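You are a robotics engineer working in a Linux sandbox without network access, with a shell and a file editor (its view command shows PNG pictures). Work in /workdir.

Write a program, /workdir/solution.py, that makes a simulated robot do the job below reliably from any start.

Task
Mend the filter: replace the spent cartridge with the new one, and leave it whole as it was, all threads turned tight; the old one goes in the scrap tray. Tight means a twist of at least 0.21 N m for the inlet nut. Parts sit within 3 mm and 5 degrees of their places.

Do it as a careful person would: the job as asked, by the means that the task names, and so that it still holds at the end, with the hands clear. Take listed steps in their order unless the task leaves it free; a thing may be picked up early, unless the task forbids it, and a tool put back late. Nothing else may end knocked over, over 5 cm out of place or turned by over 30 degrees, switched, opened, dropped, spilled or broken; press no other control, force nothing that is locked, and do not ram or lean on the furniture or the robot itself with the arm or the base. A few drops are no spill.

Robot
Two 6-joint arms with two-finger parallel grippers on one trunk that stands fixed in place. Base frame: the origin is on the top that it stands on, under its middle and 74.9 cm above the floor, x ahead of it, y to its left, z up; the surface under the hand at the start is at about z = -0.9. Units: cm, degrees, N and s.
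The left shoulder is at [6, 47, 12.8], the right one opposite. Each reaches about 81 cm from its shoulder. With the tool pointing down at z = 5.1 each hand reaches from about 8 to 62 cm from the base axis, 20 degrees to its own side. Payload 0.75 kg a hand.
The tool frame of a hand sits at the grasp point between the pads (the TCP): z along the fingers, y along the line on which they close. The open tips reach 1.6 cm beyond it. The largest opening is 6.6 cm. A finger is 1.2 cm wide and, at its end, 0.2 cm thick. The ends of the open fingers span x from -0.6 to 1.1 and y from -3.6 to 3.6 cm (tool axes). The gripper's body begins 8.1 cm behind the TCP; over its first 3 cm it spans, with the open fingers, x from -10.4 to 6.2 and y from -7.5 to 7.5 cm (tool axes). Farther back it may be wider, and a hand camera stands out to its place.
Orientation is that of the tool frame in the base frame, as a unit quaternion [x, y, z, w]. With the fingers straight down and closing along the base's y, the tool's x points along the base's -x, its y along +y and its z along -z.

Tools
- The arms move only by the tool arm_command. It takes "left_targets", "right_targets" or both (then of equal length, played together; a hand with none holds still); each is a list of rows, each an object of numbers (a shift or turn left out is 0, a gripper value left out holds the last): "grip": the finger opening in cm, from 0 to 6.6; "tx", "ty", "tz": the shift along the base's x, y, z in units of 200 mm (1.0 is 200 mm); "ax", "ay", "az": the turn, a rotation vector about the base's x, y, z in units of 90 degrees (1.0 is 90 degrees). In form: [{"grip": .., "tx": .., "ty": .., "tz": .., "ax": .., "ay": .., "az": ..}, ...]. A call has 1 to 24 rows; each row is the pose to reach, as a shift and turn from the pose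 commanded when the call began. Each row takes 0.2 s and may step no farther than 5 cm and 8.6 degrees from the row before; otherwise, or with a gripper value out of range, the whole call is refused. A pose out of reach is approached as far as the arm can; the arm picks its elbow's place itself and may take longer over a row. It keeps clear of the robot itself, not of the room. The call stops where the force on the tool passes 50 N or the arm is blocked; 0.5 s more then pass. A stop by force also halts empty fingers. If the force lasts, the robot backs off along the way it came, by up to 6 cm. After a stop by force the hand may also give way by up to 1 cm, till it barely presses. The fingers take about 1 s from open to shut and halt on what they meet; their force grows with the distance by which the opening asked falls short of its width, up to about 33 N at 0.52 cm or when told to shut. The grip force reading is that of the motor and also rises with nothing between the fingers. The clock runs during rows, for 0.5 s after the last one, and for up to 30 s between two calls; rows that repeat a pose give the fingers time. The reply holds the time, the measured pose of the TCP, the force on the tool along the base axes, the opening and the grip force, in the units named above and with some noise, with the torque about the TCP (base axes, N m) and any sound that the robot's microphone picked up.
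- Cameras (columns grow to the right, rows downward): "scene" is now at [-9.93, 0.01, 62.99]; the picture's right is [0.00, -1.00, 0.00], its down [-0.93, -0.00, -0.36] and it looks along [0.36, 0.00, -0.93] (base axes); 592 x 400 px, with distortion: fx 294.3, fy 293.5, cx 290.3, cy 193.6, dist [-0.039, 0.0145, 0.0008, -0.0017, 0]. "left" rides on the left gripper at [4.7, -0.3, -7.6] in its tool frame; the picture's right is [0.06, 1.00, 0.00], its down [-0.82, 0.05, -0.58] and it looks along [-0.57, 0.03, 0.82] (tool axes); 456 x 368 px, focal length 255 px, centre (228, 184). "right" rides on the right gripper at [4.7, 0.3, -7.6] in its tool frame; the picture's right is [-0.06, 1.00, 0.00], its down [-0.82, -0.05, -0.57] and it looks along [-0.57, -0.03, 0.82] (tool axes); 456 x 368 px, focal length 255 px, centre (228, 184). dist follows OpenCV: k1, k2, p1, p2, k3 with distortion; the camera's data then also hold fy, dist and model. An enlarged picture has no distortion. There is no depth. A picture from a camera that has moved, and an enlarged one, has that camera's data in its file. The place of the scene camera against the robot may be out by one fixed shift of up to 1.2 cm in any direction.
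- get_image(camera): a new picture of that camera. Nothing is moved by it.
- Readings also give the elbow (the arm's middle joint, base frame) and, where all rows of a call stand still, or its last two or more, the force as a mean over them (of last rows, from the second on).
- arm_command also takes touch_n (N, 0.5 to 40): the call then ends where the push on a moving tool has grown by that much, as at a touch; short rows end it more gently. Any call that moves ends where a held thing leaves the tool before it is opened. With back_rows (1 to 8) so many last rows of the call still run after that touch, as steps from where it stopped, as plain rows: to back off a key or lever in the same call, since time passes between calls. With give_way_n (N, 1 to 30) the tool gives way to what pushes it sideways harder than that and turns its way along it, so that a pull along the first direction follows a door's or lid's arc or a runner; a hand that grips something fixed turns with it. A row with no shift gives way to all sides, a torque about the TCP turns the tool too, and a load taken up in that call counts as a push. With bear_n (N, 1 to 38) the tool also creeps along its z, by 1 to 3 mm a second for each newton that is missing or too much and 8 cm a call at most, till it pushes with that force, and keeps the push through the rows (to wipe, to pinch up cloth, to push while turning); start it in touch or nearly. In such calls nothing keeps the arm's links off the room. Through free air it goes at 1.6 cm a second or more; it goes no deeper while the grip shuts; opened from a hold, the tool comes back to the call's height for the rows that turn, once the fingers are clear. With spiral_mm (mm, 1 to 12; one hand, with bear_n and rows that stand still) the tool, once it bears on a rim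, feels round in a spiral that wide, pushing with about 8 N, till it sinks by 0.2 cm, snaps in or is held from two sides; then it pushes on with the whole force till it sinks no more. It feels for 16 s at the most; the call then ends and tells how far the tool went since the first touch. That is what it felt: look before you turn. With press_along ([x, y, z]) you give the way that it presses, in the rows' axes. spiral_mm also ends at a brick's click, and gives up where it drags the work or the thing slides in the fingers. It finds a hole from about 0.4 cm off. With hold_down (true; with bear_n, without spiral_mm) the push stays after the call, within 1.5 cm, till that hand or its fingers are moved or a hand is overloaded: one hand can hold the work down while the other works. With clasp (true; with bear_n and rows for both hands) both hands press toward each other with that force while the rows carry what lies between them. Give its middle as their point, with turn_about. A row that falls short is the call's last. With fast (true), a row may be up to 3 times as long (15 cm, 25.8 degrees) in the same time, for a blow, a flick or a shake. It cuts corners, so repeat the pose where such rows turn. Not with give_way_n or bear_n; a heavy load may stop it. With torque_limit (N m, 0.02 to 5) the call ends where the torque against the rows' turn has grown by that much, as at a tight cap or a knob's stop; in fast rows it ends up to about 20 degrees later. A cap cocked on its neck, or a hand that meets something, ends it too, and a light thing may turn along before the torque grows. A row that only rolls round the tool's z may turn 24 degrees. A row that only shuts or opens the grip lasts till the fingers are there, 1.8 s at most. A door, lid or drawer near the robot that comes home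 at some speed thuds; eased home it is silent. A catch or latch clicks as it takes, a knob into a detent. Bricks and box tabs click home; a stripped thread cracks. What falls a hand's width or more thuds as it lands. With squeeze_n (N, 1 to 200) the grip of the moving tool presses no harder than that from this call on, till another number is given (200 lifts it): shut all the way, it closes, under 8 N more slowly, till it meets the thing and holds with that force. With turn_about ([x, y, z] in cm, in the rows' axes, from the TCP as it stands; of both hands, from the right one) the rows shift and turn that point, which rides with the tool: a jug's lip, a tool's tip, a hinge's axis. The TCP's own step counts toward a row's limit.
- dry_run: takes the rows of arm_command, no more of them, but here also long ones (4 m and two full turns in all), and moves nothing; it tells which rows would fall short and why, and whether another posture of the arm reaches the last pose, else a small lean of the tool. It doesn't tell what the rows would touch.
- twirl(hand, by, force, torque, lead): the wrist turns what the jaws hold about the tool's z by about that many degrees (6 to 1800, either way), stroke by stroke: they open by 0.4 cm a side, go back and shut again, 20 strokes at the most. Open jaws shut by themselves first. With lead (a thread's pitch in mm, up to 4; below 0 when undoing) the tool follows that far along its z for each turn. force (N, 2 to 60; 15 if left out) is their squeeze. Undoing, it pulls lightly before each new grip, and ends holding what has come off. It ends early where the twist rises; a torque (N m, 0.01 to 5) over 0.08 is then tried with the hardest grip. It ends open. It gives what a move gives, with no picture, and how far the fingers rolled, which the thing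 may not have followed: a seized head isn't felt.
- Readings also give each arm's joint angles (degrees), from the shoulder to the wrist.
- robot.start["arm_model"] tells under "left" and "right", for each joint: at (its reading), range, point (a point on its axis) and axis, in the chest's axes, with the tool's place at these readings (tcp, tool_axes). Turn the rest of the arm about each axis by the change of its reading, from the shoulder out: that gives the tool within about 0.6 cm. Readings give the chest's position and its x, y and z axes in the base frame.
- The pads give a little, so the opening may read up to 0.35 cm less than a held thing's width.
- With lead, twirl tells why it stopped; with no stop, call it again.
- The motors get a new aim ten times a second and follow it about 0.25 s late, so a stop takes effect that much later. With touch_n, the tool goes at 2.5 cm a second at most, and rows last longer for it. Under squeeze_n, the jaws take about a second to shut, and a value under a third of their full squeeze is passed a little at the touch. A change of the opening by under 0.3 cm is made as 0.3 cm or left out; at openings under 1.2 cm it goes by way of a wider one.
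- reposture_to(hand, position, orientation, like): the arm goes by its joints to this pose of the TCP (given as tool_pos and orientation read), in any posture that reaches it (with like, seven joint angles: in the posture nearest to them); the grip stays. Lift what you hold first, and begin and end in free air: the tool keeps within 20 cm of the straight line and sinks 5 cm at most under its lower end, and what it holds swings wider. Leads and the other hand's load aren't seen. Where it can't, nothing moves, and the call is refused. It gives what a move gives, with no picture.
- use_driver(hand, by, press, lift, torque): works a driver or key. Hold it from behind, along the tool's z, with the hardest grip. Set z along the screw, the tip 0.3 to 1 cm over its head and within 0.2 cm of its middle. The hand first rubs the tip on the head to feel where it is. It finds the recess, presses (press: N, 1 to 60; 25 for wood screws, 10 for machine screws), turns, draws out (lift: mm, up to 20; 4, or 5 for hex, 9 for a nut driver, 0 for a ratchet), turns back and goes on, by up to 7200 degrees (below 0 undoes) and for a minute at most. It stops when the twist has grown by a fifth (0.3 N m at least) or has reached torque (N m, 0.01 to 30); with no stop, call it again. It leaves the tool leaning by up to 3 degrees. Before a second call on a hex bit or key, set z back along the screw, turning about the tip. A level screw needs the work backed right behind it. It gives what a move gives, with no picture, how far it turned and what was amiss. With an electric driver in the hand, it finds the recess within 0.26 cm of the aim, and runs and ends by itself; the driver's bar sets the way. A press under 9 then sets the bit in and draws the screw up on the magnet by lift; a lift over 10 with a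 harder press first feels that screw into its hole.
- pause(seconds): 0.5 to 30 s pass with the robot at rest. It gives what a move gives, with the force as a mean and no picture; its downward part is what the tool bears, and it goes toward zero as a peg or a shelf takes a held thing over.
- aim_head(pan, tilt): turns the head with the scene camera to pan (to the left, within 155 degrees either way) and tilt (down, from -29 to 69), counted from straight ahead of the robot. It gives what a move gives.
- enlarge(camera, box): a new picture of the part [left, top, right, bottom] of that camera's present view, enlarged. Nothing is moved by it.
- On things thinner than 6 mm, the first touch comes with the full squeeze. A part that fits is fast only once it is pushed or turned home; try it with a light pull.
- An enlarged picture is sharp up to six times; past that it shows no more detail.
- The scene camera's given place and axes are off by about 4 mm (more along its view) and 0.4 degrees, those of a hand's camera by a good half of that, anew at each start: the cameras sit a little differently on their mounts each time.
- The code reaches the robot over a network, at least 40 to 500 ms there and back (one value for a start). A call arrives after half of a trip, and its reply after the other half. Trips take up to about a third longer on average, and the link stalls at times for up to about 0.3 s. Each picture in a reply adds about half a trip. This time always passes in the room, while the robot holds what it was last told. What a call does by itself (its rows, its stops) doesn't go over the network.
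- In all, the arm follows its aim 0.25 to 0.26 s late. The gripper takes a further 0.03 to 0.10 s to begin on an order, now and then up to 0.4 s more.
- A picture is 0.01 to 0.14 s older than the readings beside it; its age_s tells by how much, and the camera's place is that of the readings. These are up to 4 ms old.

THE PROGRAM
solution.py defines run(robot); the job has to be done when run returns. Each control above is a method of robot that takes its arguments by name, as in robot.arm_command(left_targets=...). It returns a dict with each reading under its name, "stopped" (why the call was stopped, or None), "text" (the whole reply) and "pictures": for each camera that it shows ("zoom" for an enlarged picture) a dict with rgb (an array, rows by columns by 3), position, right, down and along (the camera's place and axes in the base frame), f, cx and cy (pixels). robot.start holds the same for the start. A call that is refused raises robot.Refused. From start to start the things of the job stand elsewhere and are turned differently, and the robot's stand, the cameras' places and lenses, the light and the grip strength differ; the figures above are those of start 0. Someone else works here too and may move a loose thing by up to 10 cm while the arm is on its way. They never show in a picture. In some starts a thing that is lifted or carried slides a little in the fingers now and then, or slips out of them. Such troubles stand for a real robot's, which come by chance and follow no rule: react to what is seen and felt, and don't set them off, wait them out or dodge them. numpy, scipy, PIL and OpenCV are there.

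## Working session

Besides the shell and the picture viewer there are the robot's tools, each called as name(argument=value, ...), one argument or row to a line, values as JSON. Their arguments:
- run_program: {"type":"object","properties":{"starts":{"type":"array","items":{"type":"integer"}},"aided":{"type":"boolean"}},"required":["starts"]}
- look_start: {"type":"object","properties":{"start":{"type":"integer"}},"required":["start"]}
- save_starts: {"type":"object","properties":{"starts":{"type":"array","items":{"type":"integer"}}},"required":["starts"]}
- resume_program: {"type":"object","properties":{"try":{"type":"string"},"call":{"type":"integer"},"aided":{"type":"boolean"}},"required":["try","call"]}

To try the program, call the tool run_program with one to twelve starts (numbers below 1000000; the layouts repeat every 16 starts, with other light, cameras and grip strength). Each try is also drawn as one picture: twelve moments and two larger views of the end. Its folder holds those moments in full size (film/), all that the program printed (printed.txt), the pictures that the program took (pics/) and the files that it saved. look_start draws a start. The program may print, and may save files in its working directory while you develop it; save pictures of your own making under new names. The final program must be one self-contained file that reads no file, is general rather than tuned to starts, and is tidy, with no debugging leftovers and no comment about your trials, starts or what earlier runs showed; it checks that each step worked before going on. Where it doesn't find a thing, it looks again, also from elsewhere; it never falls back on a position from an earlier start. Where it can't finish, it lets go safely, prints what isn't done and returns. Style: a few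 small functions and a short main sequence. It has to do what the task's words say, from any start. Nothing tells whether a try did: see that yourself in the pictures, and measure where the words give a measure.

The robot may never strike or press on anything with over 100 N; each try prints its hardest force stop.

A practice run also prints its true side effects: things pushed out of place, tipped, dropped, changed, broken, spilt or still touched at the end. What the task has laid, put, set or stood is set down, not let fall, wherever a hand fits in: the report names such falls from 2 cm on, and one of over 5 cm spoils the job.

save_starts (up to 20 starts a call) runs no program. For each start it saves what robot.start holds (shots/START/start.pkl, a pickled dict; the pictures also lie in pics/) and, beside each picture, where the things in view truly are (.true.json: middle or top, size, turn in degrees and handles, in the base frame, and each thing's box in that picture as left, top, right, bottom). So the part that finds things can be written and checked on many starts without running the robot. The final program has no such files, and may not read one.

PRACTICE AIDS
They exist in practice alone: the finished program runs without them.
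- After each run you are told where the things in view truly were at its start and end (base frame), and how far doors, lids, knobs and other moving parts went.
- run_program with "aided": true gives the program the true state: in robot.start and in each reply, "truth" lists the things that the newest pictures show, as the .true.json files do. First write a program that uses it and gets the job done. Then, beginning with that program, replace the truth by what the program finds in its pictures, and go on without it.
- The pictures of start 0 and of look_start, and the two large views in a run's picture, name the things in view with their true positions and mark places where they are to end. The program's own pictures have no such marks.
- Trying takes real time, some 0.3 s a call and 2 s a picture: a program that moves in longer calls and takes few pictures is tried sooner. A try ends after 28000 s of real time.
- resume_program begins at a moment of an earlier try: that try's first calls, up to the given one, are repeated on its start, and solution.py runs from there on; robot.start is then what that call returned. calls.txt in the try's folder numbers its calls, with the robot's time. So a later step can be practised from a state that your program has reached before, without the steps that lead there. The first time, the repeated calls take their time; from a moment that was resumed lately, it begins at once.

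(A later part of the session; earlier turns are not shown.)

View /workdir/pics/m.png

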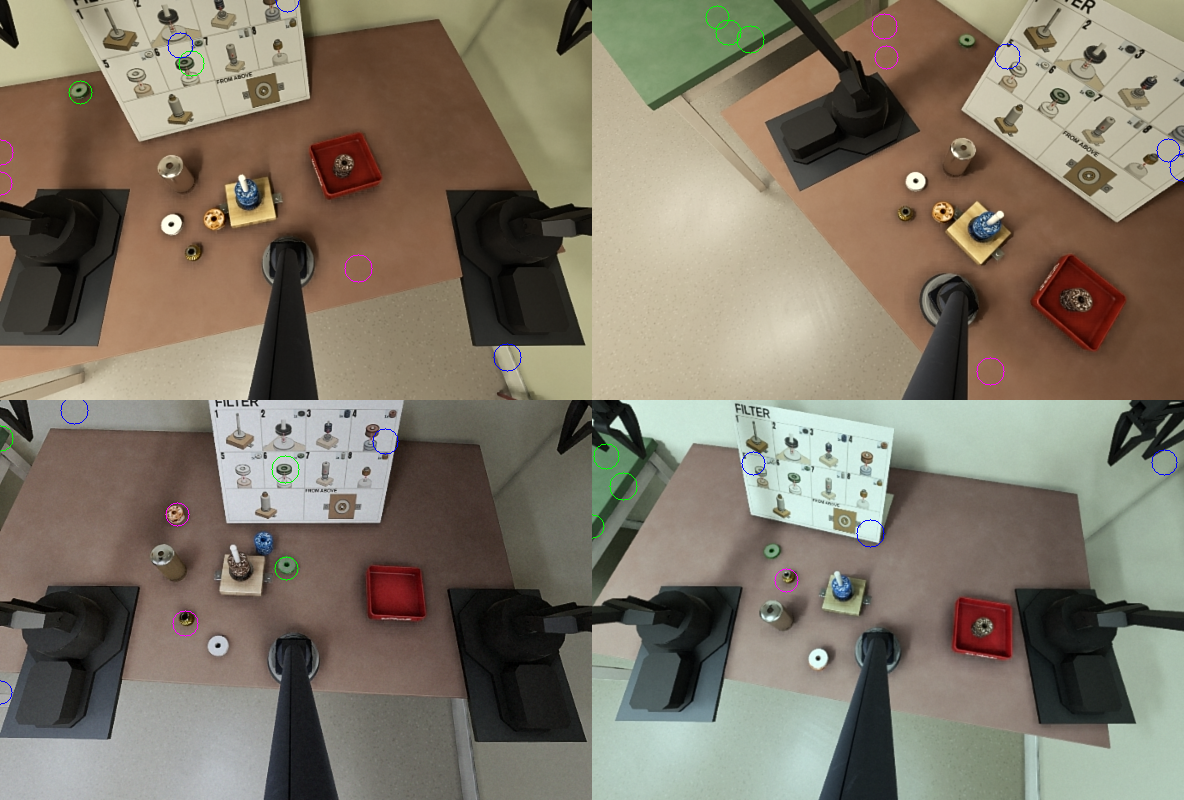

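```bash
cd /workdir && ls dev | head -100 && wc -l dev/[a-g]_*.py dev/final_v4.py && cat dev/final.sh dev/build.sh
```

```text
a_base.py
b_arm.py
brief.sh
build.sh
c_pic.py
cal.pkl
calls.py
cum.py
d_rim.py
devlog.py
e1.py
e2.py
e3.py
e4.py
e5.py
e6.py
e_scene.py
ed.py
f_room.py
fal.py
final.sh
final_v1.py
final_v2.py
final_v3.py
final_v4.py
fit1.py
fits.py
g_job.py
keep.py
keep1
keep2
keep3
keep4
kin.py
last.sh
lay.pkl
lay.py
lf.py
lib0.py
mast.py
mkres.py
mont.py
nq.sh
nv.sh
obs.pkl
off.py
old_b_arm.txt
old_g_job.txt
paper.py
proj.py
rel.py
rg.sh
rng.sh
sfm.py
sfm_007_start0.pkl
sfm_007_start11.pkl
sfm_007_start16.pkl
sfm_007_start2.pkl
slips.py
steps.sh
sum.sh
t1.py
t10.py
t11.py
t12.py
t13.py
t14.py
t15.py
t16.py
t17.py
t18.py
t19.py
t2.py
t20.py
t21.py
t22.py
t23.py
t24.py
t25.py
t26.py
t27.pkl
t27.py
t28.py
t29.py
t3.py
t30.pkl
t30.py
t31.py
t32.py
t33.py
t34.py
t35.pkl
t35.py
t36.py
t37.py
t38.py
t4.py
t5.py
t6.py
t7.py
    59 dev/a_base.py
   245 dev/b_arm.py
    87 dev/c_pic.py
    75 dev/d_rim.py
    88 dev/e_scene.py
   167 dev/f_room.py
   664 dev/g_job.py
  1318 dev/final_v4.py
  2703 total
# the finished program: the parts without the notes
cd /workdir/dev && cat a_base.py b_arm.py c_pic.py d_rim.py e_scene.py f_room.py g_job.py | grep -v '^ *note(' | python3 -c "import sys;print(sys.stdin.read().rstrip())" > ../solution.py && python3 -m py_compile ../solution.py && rm -rf ../__pycache__ && grep -c note ../solution.py; wc -l ../solution.py
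cd /workdir/dev && cat a_base.py b_arm.py c_pic.py d_rim.py e_scene.py f_room.py g_job.py devlog.py "$@" > ../solution.py && python3 -m py_compile ../solution.py && rm -rf ../__pycache__
```

```bash
cd /workdir && cp dev/final_v4.py solution.py && cat dev/a_base.py dev/b_arm.py
```

```text
"""Replaces the spent cartridge of the filter and puts the filter together again.

The filter is a rod that carries the cartridge, a pile of three rings, the housing and the inlet nut.
All parts are round, and are found by fitting their circles to the edges in a picture.
Units: cm, degrees, N and N m, in the base frame.
"""
from contextlib import suppress

import cv2
import numpy as np
from scipy import ndimage
from scipy.optimize import least_squares
from scipy.spatial.transform import Rotation

UP = np.array([0.0, 0.0, 1.0])
OPEN = 6.6        # widest opening of the fingers
TIP = 1.6         # how far the fingertips reach beyond the TCP
RISE = np.eye(6)[2]           # 1 cm up, as a change of a pose
JOINTS = [0, 1, 3, 4, 5, 6]   # the joints that an arm really has


class Trouble(Exception):
    """A step that cannot be finished."""


class Missed(Trouble):
    """A step that went amiss and is worth another try."""


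class Lost(Missed):
    """A part has fallen, or is not where or as it should be."""


def turn(vector):
    """Rotation matrix of a rotation vector in degrees."""
    return cv2.Rodrigues(np.radians(np.asarray(vector, float)))[0]


def turn_of(matrix):
    """Rotation vector in degrees of a rotation matrix."""
    return Rotation.from_matrix(matrix).as_rotvec(degrees=True)


def norm(vector):
    return np.linalg.norm(vector, axis=-1)


def spiral(number):
    """The sideways shift of a try with this number, on a spiral that begins anew after ten tries."""
    return turn(137 * number * UP) @ [0.09 * (number % 10) ** 0.5, 0, 0]


def across(axis):
    """Two unit vectors square to an axis and to each other."""
    first = np.cross(axis, [0, 1, 1])
    first /= norm(first)[..., None]
    return first, np.cross(axis, first)


# ---------------------------------------------------------------- the arms

class Arm:
    """One arm, with its joint offsets and its joint friction made up for.

    A pose is [x, y, z, roll, tilt, lean]: the true place of the TCP, the hand's turn about the
    vertical from the line shoulder-TCP, and its tilts from straight down, forward and sideways.
    """

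    def __init__(self, robot, name):
        self.robot, self.name = robot, name
        model = robot.start["arm_model"][name]
        chest = np.array(robot.start["chest position"])
        self.zero = np.array(model["at"])[JOINTS]
        self.points = np.array(model["point"])[JOINTS] + chest
        self.axes = np.array(model["axis"])[JOINTS]
        self.axes /= norm(self.axes)[:, None]
        self.tool = (np.array(model["tcp"]) + chest,
                     Rotation.from_matrix(np.array(model["tool_axes"]).T).as_matrix())
        self.shoulder = self.points[1]
        self.home = np.array([27, 42 * np.sign(self.shoulder[1]), 33, 0, 0, 0])   # out of the scene camera's way
        self.errors = np.zeros(12)    # joint offsets, then shift and turn of the camera on its mount
        self.play = np.array([0.18, 0.78, 0.45, 0.2, 0.22, 0.22])   # lag of each joint by friction
        self.bias = np.array([0, -0.9, -0.2, 0, 0, 0])   # lag of each joint by weight
        self.way = np.zeros(6)        # the way that each joint last moved
        self.caution = 0              # room that it is given on top, once it has been stopped
        self.calibrated = False
        self.load, self.held = None, None     # the part in the fingers; its top and axis in the tool's frame
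        self.read(robot.start)
        self.sync()
        camera, (place, R) = Picture(robot.start["pictures"][name], self), self.reading
        self.camera = camera, (camera.place - place) @ R, R.T @ camera.axes

    def forward(self, joints):
        """Place and axes of the tool, and the Jacobian, at these joint angles."""
        R, shift, axes, points = np.eye(3), np.zeros(3), [], []
        for axis, point, angle in zip(self.axes, self.points, joints - self.zero):
            axes.append(R @ axis)
            points.append(R @ point + shift)
            R = R @ turn(axis * angle)
            shift = points[-1] - R @ point
        place, axes = R @ self.tool[0] + shift, np.array(axes)
        return place, R @ self.tool[1], np.vstack([np.radians(np.cross(axes, place - points)).T, axes.T])

    def inverse(self, place, R, joints):
        """The joint angles, near these, that give the tool this place and these axes."""
        for _ in range(30):
            now, R_now, jacobian = self.forward(joints)
            miss = np.r_[place - now, turn_of(R @ R_now.T)]
            if np.abs(miss).max() < 1e-3:
                return joints
            step = np.linalg.lstsq(jacobian, miss, rcond=1e-4)[0]
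            joints = joints + step / max(1, np.abs(step).max() / 20)
        raise Trouble(f"the {self.name} hand cannot reach {np.round(place, 1)}")

    def correct(self, joints, place, R, offsets):
        """Where a frame on the hand truly is, from where it is read."""
        read, R_read, _ = self.forward(joints)
        true, R_true, _ = self.forward(joints + offsets)
        change = R_true @ R_read.T
        return true + change @ (place - read), change @ R

    def heading(self, place):
        return np.degrees(np.arctan2(place[..., 1] - self.shoulder[1], place[..., 0] - self.shoulder[0]))

    def axes_at(self, pose):
        angles = np.stack([self.heading(pose) + pose[..., 3], 180 - pose[..., 4], pose[..., 5]], -1)
        return Rotation.from_euler("ZYX", angles, degrees=True).as_matrix()

    def read(self, reply):
        self.reply = reply
        self.joints = np.array(reply[self.name + "_joint angles"])[JOINTS]
        self.width = reply[self.name + "_grip_width"]
        self.push, self.twist = reply[self.name + "_force"][2], reply[self.name + "_torque"][2]
        self.reading = (np.array(reply[self.name + "_tool_pos"]),
                        Rotation.from_quat(reply[self.name + "_orientation"]).as_matrix())

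    def frame(self):
        """True place and axes of the tool."""
        return self.correct(self.joints, *self.reading, self.errors[:6])

    def height(self):
        return self.frame()[0][2]

    def where(self):
        """True pose of the tool."""
        place, R = self.frame()
        a, b, c = Rotation.from_matrix(R @ turn([0, 180, 0])).as_euler("ZYX", degrees=True)
        return np.r_[place, (a - self.heading(place) + 180) % 360 - 180, -b, -c]

    def adopt(self, errors):
        self.errors = errors
        self.pose = self.where()

    def sync(self):
        """Takes the present reading as the commanded pose."""
        self.aim, self.wanted, self.pose = self.reading, self.joints, self.where()

    def send(self, joint_rows, widest=8.4, **options):
        """Commands rows of joint angles, dividing steps that are too long; False if a torque limit ends them."""
        frames = [self.aim]
        for joints in joint_rows:
            (before, R_before), (place, R, _) = frames[-1], self.forward(joints)
            shift, spin = place - before, turn_of(R @ R_before.T)
            shares = np.linspace(0, 1, int(max(norm(shift) / 4.8, norm(spin) / widest)) + 2)[1:]
            frames += [(before + share * shift, turn(share * spin) @ R_before) for share in shares]
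        for first in range(1, len(frames), 24):
            steps = [np.r_[(place - self.aim[0]) / 20, turn_of(R @ self.aim[1].T) / 90]
                     for place, R in frames[first:first + 24]]
            rows = [dict(zip(("tx", "ty", "tz", "ax", "ay", "az"), step.tolist())) for step in steps]
            self.read(self.robot.arm_command(**{self.name + "_targets": rows}, **options))
            self.aim = frames[first + len(rows) - 1]
            stop = self.reply["stopped"] or "out of reach" in self.reply["text"] and "out of reach"
            if stop:
                self.sync()
                if "torque" in stop:
                    return False
                if "held thing" in stop:
                    raise Lost(f"a part has left the {self.name} hand")
                self.caution += 0.6
                raise Missed(f"the {self.name} hand did not get there ({stop})")
        return True

    def joints_for(self, pose):
        offsets = self.errors[:6]
        return self.inverse(pose[:3], self.axes_at(pose), self.wanted + offsets) - offsets

    def learn(self):
        """Updates the lags from how far the arm came to rest from where it should, in free air."""
        lag = np.clip(self.wanted - self.inverse(*self.reading, self.joints), -1.5, 1.5)
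        self.bias = np.clip(self.bias + 0.5 * lag, -3, 3)
        self.play = np.clip(self.play + 0.15 * lag * self.way, 0.1, 1.6)

    def move(self, *poses, step=2.0, free=True):
        """Goes along straight lines through the poses, leading each joint by its friction."""
        rows = []
        for pose in between([self.pose, *poses], step):
            joints = self.joints_for(pose)
            self.way = np.clip(self.way + (joints - self.wanted) / 0.12, -1, 1)
            self.wanted, self.pose = joints, pose
            rows.append(joints + self.bias + self.way * self.play)
        self.send(rows)
        if free:
            self.learn()

    def settle(self, within=0.06, tries=8):
        """Comes at the pose anew, as from above, until the tool rests this close to it."""
        lower = self.joints_for(self.pose - RISE) - self.wanted
        for _ in range(tries):
            miss = self.frame()[0] - self.pose[:3]
            if norm(miss[:2]) < within and abs(miss[2]) < 2.5 * within:
                return
            self.way = np.where(lower < 0, -1.0, 1.0)
            end = self.wanted + self.bias + self.way * self.play
            back = [2 * self.play + 0.6] * 2 + [0.7, 0.35, 0]
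            self.send([end - self.way * amount for amount in back])
            if self.push < 13:      # else it has come down on something
                self.learn()

    def ease(self):
        """Stops pushing or pulling on what holds the hand back."""
        self.pose = np.r_[self.pose[:2], self.height(), self.pose[3:]]
        self.wanted = self.joints_for(self.pose)
        self.send([self.wanted + self.bias + self.way * self.play])

    def lower(self, height, step=0.3):
        """Goes down toward this height in short steps; tells whether it came to rest on something."""
        felt = [(self.push, self.height() - self.pose[2])]
        while self.pose[2] > height:
            self.move(self.pose - step * RISE, free=False)
            felt.append((self.push, self.height() - self.pose[2]))
            push, lag = felt[-1] - np.maximum(np.min(felt[-4:], 0), [-np.inf, -0.2])
            note("low", *felt[-1], norm((self.where() - self.pose)[:2]))
            if lag > 0.4 or (lag > 0.08 and push > 6):
                self.ease()
                return True
        return False

    def draw_up(self, height):
        """Raises the fingertips to this height, if they are lower."""
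        if self.pose[2] < height + TIP:
            self.move(self.pose + (height + TIP - self.pose[2]) * RISE, step=1.5)

    def pull(self):
        """Pulls up lightly; tells whether what the fingers hold came along."""
        height = self.height()
        for _ in range(4):
            self.move(self.pose + 0.2 * RISE, free=False)
            note("low", self.push, self.height() - height)
            if self.push < -13 and self.height() < height + 0.08:
                break
        return self.height() > height + 0.35

    def roll(self, to, pace=15, **options):
        """Turns the last joint alone; tells whether it got there."""
        step = np.zeros(6)
        step[5] = (self.pose[3] - to) * np.sign(self.axes[5] @ self.tool[1][:, 2])
        base = self.inverse(*self.aim, self.wanted)
        count = int(abs(step[5]) / pace) + 1
        self.wanted, self.pose = self.wanted + step, np.r_[self.pose[:3], to, self.pose[4:]]
        return self.send([base + step * (i + 1) / count for i in range(count)], 24, **options)

    def grip(self, width):
        self.read(self.robot.arm_command(**{self.name + "_targets": [{"grip": float(min(width, OPEN))}]}))

    def held_top(self):
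        place, R = self.frame()
        return place + R @ self.held[0]

    def pose_for(self, top, roll):
        """The pose in which the held part stands upright with its top here."""
        offset, axis = self.held
        pose = np.r_[top, roll, np.degrees([np.arcsin(-axis[0]), np.arctan2(-axis[1], -axis[2])])]
        return np.r_[top - self.axes_at(pose) @ offset, pose[3:]]

    def snap(self, points, radius):
        """A picture of the hand camera, enlarged on balls round the points."""
        (camera, offset, axes), (place, R) = self.camera, self.frame()
        camera.place, camera.axes = place + R @ offset, R @ axes
        return camera.enlarge(self.robot, points, radius)

    def start_out(self):
        """Takes the hand from wherever it is to its home, in the usual posture."""
        inward, height = (self.shoulder - self.pose[:3])[:2], max(self.pose[2], min(self.pose[2] + 4, self.home[2]))
        self.move(np.r_[self.pose[:2] + 5 * inward / norm(inward), height, self.pose[3:]], self.home, step=3)
        pose, R = self.home, self.axes_at(self.home)
        self.read(self.robot.reposture_to(
            hand=self.name, position=pose[:3].tolist(), orientation=Rotation.from_matrix(R).as_quat().tolist(),
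            like=self.reply[self.name + "_joint angles"]))
        self.sync()
        self.aim, self.way = (pose[:3], R), np.zeros(6)


def between(poses, step):
    """Poses along straight lines, at most a step or 5 degrees apart, slowing down at the end."""
    out = []
    for a, b in zip(poses, poses[1:]):
        a, b = np.asarray(a, float), np.asarray(b, float)
        angle = norm(b[3:] - a[3:]) + 3 * norm(b[:2] - a[:2]) * 0.6
        count = int(max(norm(b[:3] - a[:3]) / step, angle / 6)) + 1
        out += [a + (b - a) * i / count for i in range(1, count + 1)]
    before = out[-2] if len(out) > 1 else np.asarray(poses[0], float)
    return out[:-1] + [before + (out[-1] - before) * part for part in (0.6, 0.87, 1)]
```

```bash
cd /workdir && cat dev/c_pic.py dev/d_rim.py dev/e_scene.py dev/f_room.py
```

```text
# ---------------------------------------------------------------- pictures

EVEN = np.array([0.75487767, 0.56984029, 0.41421356,      # strides that fill a box evenly
                 0.30277564, 0.14005494, 0.61803399])


class Picture:
    """A picture with its camera's true place; that of a hand camera follows the arm's calibration."""

    def __init__(self, data, arm=None, shift=0):
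        self.rgb = data["rgb"].astype(np.float32)
        self.size = np.array(self.rgb.shape[1::-1])
        self.focal = np.array([data["f"], data.get("fy", data["f"])])
        self.centre = np.array([data["cx"], data["cy"]]) - 0.5
        self.dist = np.array(data.get("dist", np.zeros(5)), float)
        axes = np.column_stack([data["right"], data["down"], data["along"]])
        self.place, self.axes = self.given = np.array(data["position"]) + shift, Rotation.from_matrix(axes).as_matrix()
        self.arm, self.shift = arm, shift
        if arm:
            self.joints = arm.joints
            self.calibrate(arm.errors)

    def calibrate(self, errors):
        place, R = self.arm.correct(self.joints, *self.given, errors[:6])
        self.place, self.axes = place + R @ errors[6:9], R @ turn(errors[9:12])

    def pixels(self, points):
        local = (points - self.place) @ self.axes
        flat = np.clip(local[..., :2] / np.maximum(local[..., 2:], 1e-3), -2, 2)
        if self.dist.any():
            x, y = flat[..., 0], flat[..., 1]
            k1, k2, p1, p2, k3 = self.dist
            r2 = x * x + y * y
            radial = 1 + r2 * (k1 + r2 * (k2 + r2 * k3))
            flat = np.stack([x * radial + 2 * p1 * x * y + p2 * (r2 + 2 * x * x),
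                             y * radial + 2 * p2 * x * y + p1 * (r2 + 2 * y * y)], -1)
        return flat * self.focal + self.centre

    def points(self, pixels, height):
        """Where these pixels' rays meet the level plane at this height."""
        flat = (np.reshape(pixels, (-1, 1, 2)) - self.centre) / self.focal
        flat = cv2.undistortPoints(flat, np.eye(3), self.dist)[:, 0]
        rays = np.column_stack([flat, np.ones(len(flat))]) @ self.axes.T
        return self.place + rays * (height - self.place[2]) / np.minimum(rays[:, 2:], -1e-3)

    def level(self, point, height):
        """Where the line of sight to the point meets the level plane at this height."""
        return self.place + (point - self.place) * (height - self.place[2]) / (point[2] - self.place[2])

    def sample(self, image, points):
        """The values of an image of this size where the points show; 0 outside."""
        pixels = self.pixels(points).astype(np.float32)
        values = cv2.remap(image, pixels.reshape(len(pixels), -1, 2), None, cv2.INTER_LINEAR)
        return values.reshape(pixels.shape[:-1] + image.shape[2:])

    def enlarge(self, robot, points, radius):
        """A new picture from the same camera, enlarged on balls round the points."""
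        pixels, radii = self.pixels(points), self.focal * radius / norm(points - self.place)[:, None]
        low, high = (pixels - radii).min(0), (pixels + radii).max(0)
        half = self.size / 2 * min(1, ((high - low) / self.size).max())
        middle = np.clip((low + high) / 2, half, self.size - half)
        box = np.r_[middle - half, middle + half].round(1).tolist()
        reply = robot.enlarge(camera=self.arm.name if self.arm else "scene", box=box)
        return Picture(reply["pictures"]["zoom"], self.arm, self.shift)


def search(score, first, steps, rounds=13):
    """Best of a score over the box from -1 to 1 in each dimension, by breeding random trials."""
    random = np.random.default_rng(0)
    trials = (np.arange(first)[:, None] * EVEN[:len(steps)] + 0.5) % 1 * 2 - 1
    for number in range(rounds):
        scores = np.concatenate([score(some, number) for some in np.array_split(trials, len(trials) // 2000 + 1)])
        shrink = 0.8 ** number
        best = np.argsort(-scores)[:int(60 * shrink) + 4]
        winner, trials = trials[best[0]], np.resize(trials[best], (300, len(steps)))
        trials[len(best):] += random.normal(size=trials[len(best):].shape) * np.minimum(steps, 0.5) * shrink
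        trials = np.clip(trials, -1, 1)
    return winner, scores[best[0]]


def peaks(image, count):
    """Pixels of the highest local maxima."""
    rows, columns = np.nonzero((image == ndimage.maximum_filter(image, 21)) & (image > 0))
    order = np.argsort(-image[rows, columns])[:count]
    return np.column_stack([columns, rows])[order]


def edge_field(picture):
    """Edge strength, evened out over the picture, times the cosine and sine of twice its direction."""
    smooth = cv2.GaussianBlur(np.sqrt(picture.rgb + 4), (0, 0), 0.8)
    slope = (cv2.Scharr(smooth, -1, 1, 0) + 1j * cv2.Scharr(smooth, -1, 0, 1)) / 32
    power = (np.abs(slope) ** 2).sum(-1)
    field = (slope ** 2).sum(-1) / np.sqrt((power + 0.01) * (cv2.GaussianBlur(power, (0, 0), 4) + 0.02))
    return np.dstack([field.real, field.imag]).astype(np.float32)


def tinted(rgb, tint):
    """A mask of the pixels in and next to this range of hue, saturation and value."""
    return cv2.dilate(cv2.inRange(cv2.cvtColor(rgb, cv2.COLOR_RGB2HSV), *tint), None).astype(np.float32) / 255


def rim_scores(picture, field, mask, rims, tops, axes, count):
    """How well the edges follow these circles, for each top centre and axis; low circles count where they show.

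    The band between the first two circles has to lie in the mask, if there is one.
    """
    angles = np.linspace(0, 2 * np.pi, count, endpoint=False)[:, None]
    u, v = across(axes)
    outward = u[:, None] * np.cos(angles) + v[:, None] * np.sin(angles)
    points = (tops[:, None, None] + rims[:, 0, None, None] * outward[:, None]
              + rims[:, 1, None, None] * axes[:, None, None])
    pixels = picture.pixels(points).astype(np.float32)
    along = (np.roll(pixels, 1, 2) - np.roll(pixels, -1, 2)) @ [1, 1j]
    seen = cv2.remap(field, pixels.reshape(len(tops), -1, 2), None, cv2.INTER_LINEAR).reshape(pixels.shape) @ [1, -1j]
    fit = -np.real(seen * along ** 2) / (np.abs(along) ** 2 + 1e-9)
    facing = ((picture.place - points.mean(0)) * outward[0]).sum(-1) > 0
    share = 1 if mask is None else picture.sample(mask, points[:, :2].mean(1)).mean(-1)
    return share * fit[:, facing | (rims[:, 1:] > -1)].mean(-1)


def fit_rims(picture, rims, top, reach, depth, tilt=0, axis=UP, ignore=(), tint=None):
    """Top centre, axis and score of a round part, sought within a reach sideways, a depth and a tilt."""
    distance = norm(top - picture.place)
    view = (top - picture.place) / distance
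    shifts = np.vstack([np.array(across(view if tilt else UP)) * reach, view * depth])
    tilts = np.array(across(axis)) * np.radians(tilt)
    field, per_cm = edge_field(picture), picture.focal[0] / distance
    for point in ignore:
        cv2.circle(field, picture.pixels(point).astype(int).tolist(), int(2.4 * per_cm), (0, 0), -1)
    fields = [cv2.GaussianBlur(field, (0, 0), blur * per_cm) for blur in (0.05, 0.02)] + [field]
    mask = tint and tinted(picture.rgb, tint)

    def frames(trials):
        axes = axis + trials[:, 3:] @ tilts
        return top + trials[:, :3] @ shifts, axes / norm(axes)[:, None]

    def score(trials, number):
        tops, axes = frames(trials)
        open_face = np.minimum(-2.5 * axes @ view, 1)     # circles seen edge-on would match any straight edge
        edges, count = fields[min(number // 3, 2)], 32 if number < 6 else 72
        return open_face * rim_scores(picture, edges, mask, rims, tops, axes, count)

    steps = np.array([0.05, 0.05, 0.025 * distance, 3, 3]) / np.maximum([reach, reach, depth, tilt, tilt], 1e-3)
    best, quality = search(score, int(np.clip(900 * reach ** 2, 1500, 40000)), steps)
    tops, axes = frames(best[None])
    return tops[0], axes[0], quality


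def fit_fallen(picture, part, foot, step, ignore):
    """Top centre, axis and score of a part near this place on the table or up to a step over it, however it lies."""
    ways = [turn(yaw * UP) @ turn([0, dip, 0])[:, 0] for yaw in range(0, 360, 20) for dip in (0, 28)]
    ends = [(foot + part.height * UP, UP, rims) for rims in (part.rims, part.base)]
    ends += [(foot + part.radius * UP + sign * part.height / 2 * way, sign * way, rims)
             for way in ways for sign, rims in ((1, part.rims), (-1, part.base))]
    fits = [(*fit_rims(picture, rims, end + step / 2 * UP, 2.8, 0.6 + step / 2, 0, axis, ignore, part.tint), rims)
            for end, axis, rims in ends if axis @ (picture.place - end) > 0.35 * norm(picture.place - end)]
    fits = [(*fit_rims(picture, rims, end, 0.5, 0.8, 15, axis, ignore, part.tint), rims)
            for end, axis, _, rims in sorted(fits, key=lambda fit: -fit[2])[:4]]
    end, axis, quality, rims = max(fits, key=lambda fit: fit[2])
    return (end, axis, quality) if rims is part.rims else (end - part.height * axis, -axis, quality)


# ---------------------------------------------------------------- the scene camera

def patches(image, size):
    """What stands out from its surroundings in patches of less than this size."""
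    return cv2.morphologyEx(image, cv2.MORPH_TOPHAT, np.ones((size, size)))


def yellowness(rgb):
    """How much more yellow each pixel is than its surroundings."""
    red, green, blue = cv2.GaussianBlur(rgb, (0, 0), 0.7).transpose(2, 0, 1)
    yellow = patches((np.minimum(red, green) - blue) / (red + 30), 11)
    return yellow * np.clip((green - blue) / (green + 10) - 0.3, 0, 0.35)


def blueness(rgb):
    red, green, blue = cv2.GaussianBlur(rgb, (0, 0), 1.5).transpose(2, 0, 1)
    return np.clip((blue - np.maximum(red, 0.8 * green)) / (blue + 30) - 0.2, 0, 0.2)


def find_leaflet(scene, table):
    """Middle of the leaflet's bottom edge, the way into it and half its width."""
    light = np.log(scene.rgb[..., 2] + 20)
    paper = cv2.morphologyEx(light, cv2.MORPH_CLOSE, np.ones((7, 7)))
    ink = np.minimum(cv2.blur(1.0 * ((paper - light > 0.15) & (paper > np.percentile(paper, 65))), (15, 15)), 0.1)
    middle = scene.points(peaks(cv2.GaussianBlur(ink, (0, 0), 40, borderType=cv2.BORDER_CONSTANT), 1), table + 12)[0]

    def edges(trials):
        yaw = np.arctan2(middle[1], middle[0]) + 0.9 * trials[:, 0]
        into = np.column_stack([np.cos(yaw), np.sin(yaw), 0 * yaw])
        foot = middle - 12 * UP + into * (10 * trials[:, 1:2] - 5) + np.cross(UP, into) * 12 * trials[:, 2:3]
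        return foot, into, 21 + 2 * trials[:, 3]

    outline = np.array([(u, 0, 0, 0.7) for u in np.linspace(-1, 1, 40)]      # places on the page and ways into it
                       + [(u, v, -u, 0) for u in (-1, 1) for v in np.linspace(0.1, 0.6, 10)])
    inside = np.mgrid[-0.8:0.8:6j, 0.1:0.5:3j].reshape(2, -1).T

    def score(trials, _):
        foot, into, half = edges(trials)
        page = np.stack([np.cross(UP, into), 0.65 * into + 1.26 * UP], 1) * half[:, None, None]
        shades = np.array([scene.sample(paper, foot[:, None] + (outline[:, :2] + step * outline[:, 2:]) @ page)
                           for step in (0.025, 0.07, 0.14, -0.025, -0.07, -0.14)])
        contrast = np.clip(shades[:3] - shades[3:], -0.05, 0.25).mean((0, 2))
        return contrast + scene.sample(ink, foot[:, None] + inside @ page).mean(1)

    return [value[0] for value in edges(search(score, 4000, [0.05, 0.1, 0.15, 0.3])[0][None])]


def find_tray(picture, table):
    """Middle of the tray's floor, its axes and half its width; None if it does not show whole."""
    red, green, blue = cv2.GaussianBlur(picture.rgb, (0, 0), 0.7).transpose(2, 0, 1)
    labels, count = ndimage.label((red > 2.1 * green + 8) & (red > 1.8 * blue))
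    if not count:
        return None
    pixels = np.argwhere(labels == 1 + np.argmax(np.bincount(labels.ravel())[1:]))[:, ::-1]
    middle, size, angle = cv2.minAreaRect(picture.points(pixels, table + 3)[:, :2].astype(np.float32))
    return (np.r_[middle, table + 0.4], turn(UP * angle), max(size) / 2) if min(size) > 10.5 else None


def newcomers(before, scene, height, rod):
    """Places at this height where something shows beside the rod that was not there before, the largest first."""
    old, new = (np.sqrt(cv2.GaussianBlur(picture.rgb, (0, 0), 0.8) + 4) for picture in (before, scene))
    near = np.ones((3, 3))
    change = norm(np.maximum(np.maximum(new - cv2.dilate(old, near), cv2.erode(old, near) - new), 0))
    sharp = norm(cv2.morphologyEx(new, cv2.MORPH_GRADIENT, near))
    ends = scene.pixels(np.array([rod + UP, rod - 9 * UP])).astype(int).tolist()
    cv2.line(change, *ends, 0, int(5.5 * scene.focal[0] / norm(rod - scene.place)))
    blobs = ndimage.binary_closing((change > 1) & (sharp > 2), iterations=4)
    _, _, sizes, pixels = cv2.connectedComponentsWithStats(blobs.astype(np.uint8))
    places = scene.points(pixels, height)
    return [places[i] for i in np.argsort(-sizes[:, 4]) if i and sizes[i, 4] > 30 and norm(places[i]) < 55]


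def bare_table(scene, table):
    """Places on the table, 2 cm apart, and how far it is bare round each; what is off its colour counts half."""
    line = np.arange(-40, 40, 0.5)
    cells = np.stack(np.meshgrid(line, line, [table], indexing="ij"), -1)[:, :, 0]
    light = np.log(scene.sample(cv2.GaussianBlur(scene.rgb, (0, 0), 2), cells) + 15)
    tint = light - 0.85 * light.mean(-1, keepdims=True)
    slope = norm(np.concatenate(np.gradient(tint, axis=(0, 1)), -1))
    middle = (np.abs(cells[..., 0] - 5) < 9) & (np.abs(cells[..., 1]) < 33)
    unlike = norm(tint - np.median(tint[middle], 0))
    plain = (slope < 0.012 + np.percentile(slope[middle], 20)) & (unlike < 0.2)
    labels, _ = ndimage.label(ndimage.binary_opening(plain, iterations=2))
    bare = np.isin(labels, labels[middle & (labels > 0)])
    likely, sure = (ndimage.distance_transform_edt(mask)[::4, ::4] * 0.5 for mask in (bare, bare & (unlike < 0.1)))
    return cells[::4, ::4][likely > 2.4], (np.minimum(likely, 8) + sure)[likely > 2.4] / 2


# ---------------------------------------------------------------- the room

HAND = np.array([[0, 6.2, -9.2, 1.9], [0, -6.2, -9.2, 1.9], [0, 3.3, -9.2, 2.2], [0, -3.3, -9.2, 2.2],
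                 [0, 0, -10.5, 2.6], [5.1, 0, -8.3, 1.4], [-8.6, 0, -11.8, 3], [-5, 0, -13, 2.2],
                 [0, 0, -13, 3.4], [0, 0, -17, 3.6], [0, 0, -20.5, 3.8]])     # balls: x, y, z, radius
FINGER = np.array([[0, 0.2, 1, 0.7], [0, 0.6, -1.5, 1.3], [1, 1, -5.3, 1.8], [-1, 1, -5.3, 1.8]])
TRUNK = [(0, 0, 5.4, 5.5), (0, 0, 4.0, 8.6), (6, 47, 9, 15), (6, -47, 9, 15)]      # posts: x, y, radius, top
BLOCK = 2.4                   # height of the block that the filter stands on
WRIST, BONE = 20.0, 30.3      # lengths from the TCP to the wrist, and of the upper arm and forearm


class Part:
    """A round part: the circles [radius, height] that show from its top and from its base, its size and place."""

    def __init__(self, name, rims, base, radius, height, level, depth, slack, tilts=(0,), colour=None, tint=None):
        self.name, self.colour, self.tint = name, colour, tint                 # tint: the HSV range of a ring's rim
        self.model = np.array(rims), np.array(base), radius, height, level     # level: of its top in the filter
        self.depth, self.tilts = depth, tilts     # how far under its top the TCP goes, and at which tilts
        self.slack = slack                        # how far it may slide in the fingers
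        self.top = self.origin = self.seat = None     # where its top is, was last taken from, and belongs
        self.before = None                            # the scene before it was first moved
        self.resize(1.03)

    def resize(self, scale):
        self.scale = scale
        self.rims, self.base, self.radius, self.height, self.level = (value * scale for value in self.model)

    def ends(self, top, axis=UP):
        """The middles of its highest and its lowest circle."""
        return np.array([top, top + self.rims[:, 1].min() * axis])


class Room:
    """What stands on the table, and how well a hand keeps clear of it."""

    def __init__(self, parts):
        self.parts = parts
        self.table = -0.5      # roughly, till it is measured
        self.rod = self.leaflet = self.tray = self.bare = None

    def on_rod(self, top):
        return top is not None and norm(top[:2] - self.rod[:2]) < 1.5 and top[2] > self.table + 6

    def in_tray(self, top):
        return self.tray is not None and np.abs((top - self.tray[0]) @ self.tray[1][:, :2]).max() < self.tray[2] - 1.5

    def others(self, part):
        """The round tops that could be mistaken for the part's."""
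        tops = [other.top for other in self.parts if other is not part and other.top is not None]
        return tops + ([] if self.rod is None else [np.r_[self.rod[:2], self.table + 5]])

    def around(self, top):
        """The things that a hand has to come close to in order to hold a part here."""
        if self.on_rod(top):
            return ["filter"] + [part for part in self.parts if self.on_rod(part.top)]
        return ["tray"] if self.in_tray(top) else []

    def headroom(self, place):
        """The height from which the fingertips may go sideways here."""
        return self.rod[2] + 1.5 if norm(place[:2] - self.rod[:2]) < 4 else self.table

    def rise(self, part, top):
        """How far a part has to be lifted from here to be free."""
        return self.rod[2] - top[2] + part.height + 2.5 if self.on_rod(top) else 5

    def distance(self, points, skip=()):
        """How far the points are from everything but the table and the things to skip."""
        posts = list(TRUNK)
        posts += [(*part.top[:2], part.radius, part.top[2]) for part in self.parts
                  if part.top is not None and part not in skip]
        if "filter" not in skip:
            posts += [(*self.rod[:2], radius, top) for radius, top in
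                      ((5.8, self.table + BLOCK), (2.7, self.table + 5), (0.6, self.rod[2]))]
        x, y, z = np.moveaxis(points, -1, 0)
        gaps = [np.hypot((x - 0.5) * 0.949 + (z - 9) * 0.315, y) - 1.8]      # the mast
        for px, py, radius, top in posts:
            out, over = np.hypot(x - px, y - py) - radius, z - top
            gaps.append(np.where((out > 0) & (over > 0), np.hypot(out, over), np.maximum(out, over)))
        foot, into, half = self.leaflet
        deep, high = (points - foot) @ into, z - self.table
        gaps.append(np.max([0.32 * high - 0.947 * deep, deep - 21, high - 28.5,
                            np.abs((points - foot) @ np.cross(UP, into)) - half - 1], 0) - 0.5)
        if self.tray is not None and "tray" not in skip:
            middle, axes, half = self.tray
            gaps.append(np.maximum(np.abs((points - middle) @ axes[:, :2]).max(-1) - half, high - 3.8))
        return np.min(gaps, 0)

    def clearance(self, arm, poses, skip=(), width=OPEN):
        """How far the arm keeps from the things and from the ends of its reach, at each pose."""
        finger = FINGER + [0, width / 2, 0, 0]
        balls = np.vstack([HAND, finger, finger * [1, -1, 1, 1]])
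        R = arm.axes_at(poses)
        points = poses[:, None, :3] + balls[:, :3] @ R.transpose(0, 2, 1)
        wrist = poses[:, :3] - WRIST * R[:, :, 2]
        span = wrist - arm.shoulder
        length = norm(span)[:, None]
        lift = UP - span * span[:, 2:] / length ** 2
        elbow = span / 2 + lift / norm(lift)[:, None] * np.sqrt(np.maximum(BONE ** 2 - length ** 2 / 4, 0))
        ahead, left = (span - elbow) / BONE, np.cross(UP, span) / norm(span[:, :2])[:, None]
        straight, aside, down = ((way * R[:, :, 2]).sum(-1) for way in (ahead, left, np.cross(left, ahead)))
        bend = np.degrees(np.arctan2(np.hypot(aside, np.maximum(down, 0)), straight))      # a bend upward is no use
        forearm = np.stack([wrist + (elbow - span) * share for share in (0.2, 0.4, 0.6)], 1)
        gaps = self.distance(np.hstack([points, forearm]), skip) - np.r_[balls[:, 3], 4.7, 3.6, 3.3]
        outward = (elbow * span / norm(span[:, :2])[:, None])[:, :2].sum(-1)
        return np.min([gaps.min(-1), (points[..., 2] - balls[:, 3]).min(-1) - self.table + 3,
                       2 * (59.5 - length[:, 0]), length[:, 0] - 18, outward + 15,
                       (bend - 12) / 4, (122 - bend) / 2], 0) - arm.caution

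    def route(self, arm, goal):
        """Poses that lead the hand, with the part that it holds, clear of everything to the goal."""
        start, load = arm.pose, arm.load
        hang = load.height + arm.held[0][2] if load else TIP

        def corners(trials):
            poses = np.tile([start, start, goal, goal], (len(trials), 1, 1))
            poses[:, 1:3, :3] += trials.reshape(-1, 2, 3) * [14, 14, 12] + [0, 0, 8]
            return poses

        def gaps(paths):
            shares = np.linspace(0, 1, 8)[:, None]
            poses = (paths[:, :-1, None] * (1 - shares) + paths[:, 1:, None] * shares).reshape(-1, 6)
            gap = np.minimum(self.clearance(arm, poses, (), arm.width), poses[:, 2] - hang - self.table)
            if load:
                body = poses[:, None, :3] + np.linspace(0.7 * load.radius - hang, 0, 3)[:, None] * UP
                gap = np.minimum(gap, self.distance(body).min(-1) - 1.1 * load.radius)
            return gap.reshape(len(paths), -1)

        def score(trials, _):
            paths = corners(trials)
            return -norm(np.diff(paths[..., :3], axis=1)).sum(-1) - 3 * (np.maximum(3 - gaps(paths), 0) ** 2).sum(-1)

        straight = gaps(np.linspace(start, goal, 4)[None])[0]
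        ends = min(straight[0], straight[-1])
        if straight.min() > (2.5 if norm(goal[:3] - start[:3]) > 8 else min(2.5, ends - 0.3)):
            return [goal]
        path = corners(search(score, 400, [0.3] * 6, 7)[0][None])
        note("route", path[0, 1, :3] - start[:3], path[0, 2, :3] - goal[:3], ends, straight.min(), gaps(path).min())
        if gaps(path).min() < min(ends - 0.5, 0.2):
            raise Missed(f"the {arm.name} hand has no free way to {np.round(goal[:3], 1)}")
        return list(path[0, 1:])

    def holds(self, arm, part, tops, tilts=None, rolls=None):
        """For each tilt and each place of the part's top, the best pose to hold and lift it there, and its cost."""
        tilts, rolls = tilts or part.tilts, np.array(rolls or range(-150, 151, 15 if len(tops) == 1 else 30))
        poses = np.zeros((len(tilts), len(tops), len(rolls), 6))
        poses[..., :3], poses[..., 3] = (np.array(tops) - part.depth * UP)[:, None], rolls
        poses[..., 4] = np.reshape(tilts, (-1, 1, 1))
        rise, skip = (self.rise(part, tops[0]), self.around(tops[0])) if len(tops) == 1 else (5, [])
        gap = np.min([self.clearance(arm, poses.reshape(-1, 6) + height * RISE, [part, *skip], 2 * part.radius + 1.5)
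                      for height in np.linspace(0, rise, int(rise / 4) + 1)], 0).reshape(poses.shape[:3])
        cost = np.maximum(3.5 - gap, 0) ** 2 + 30 * np.maximum(0.8 - gap, 0)
        cost += (rolls / 70) ** 2 + (poses[..., 4] / 15) ** 2
        cost[(gap < -0.3) | (np.abs(rolls) > 150)] = np.inf
        return np.take_along_axis(poses, cost.argmin(2)[..., None, None], 2)[:, :, 0], cost.min(2)

    def spots(self, part, avoid=None):
        """Where the part's top could be with the part set aside, and how crowded or far each of these places is."""
        places, space = self.bare
        gap, away = self.distance(places + UP, [part]) - part.radius, norm((places - self.rod)[:, :2])
        cost = np.maximum(7 - gap, 0) ** 2 / 4 + np.maximum(8 - space, 0) ** 2 / 6
        cost += away / 10 + np.maximum(16 - away, 0) / 2
        if avoid is not None:
            cost += 8 * np.maximum(11 - norm((places - avoid)[:, :2]), 0)
        good = (gap > 1.5) & (away < 36)
        return np.c_[places[good, :2], np.full(good.sum(), self.table + part.height)], cost[good]
```

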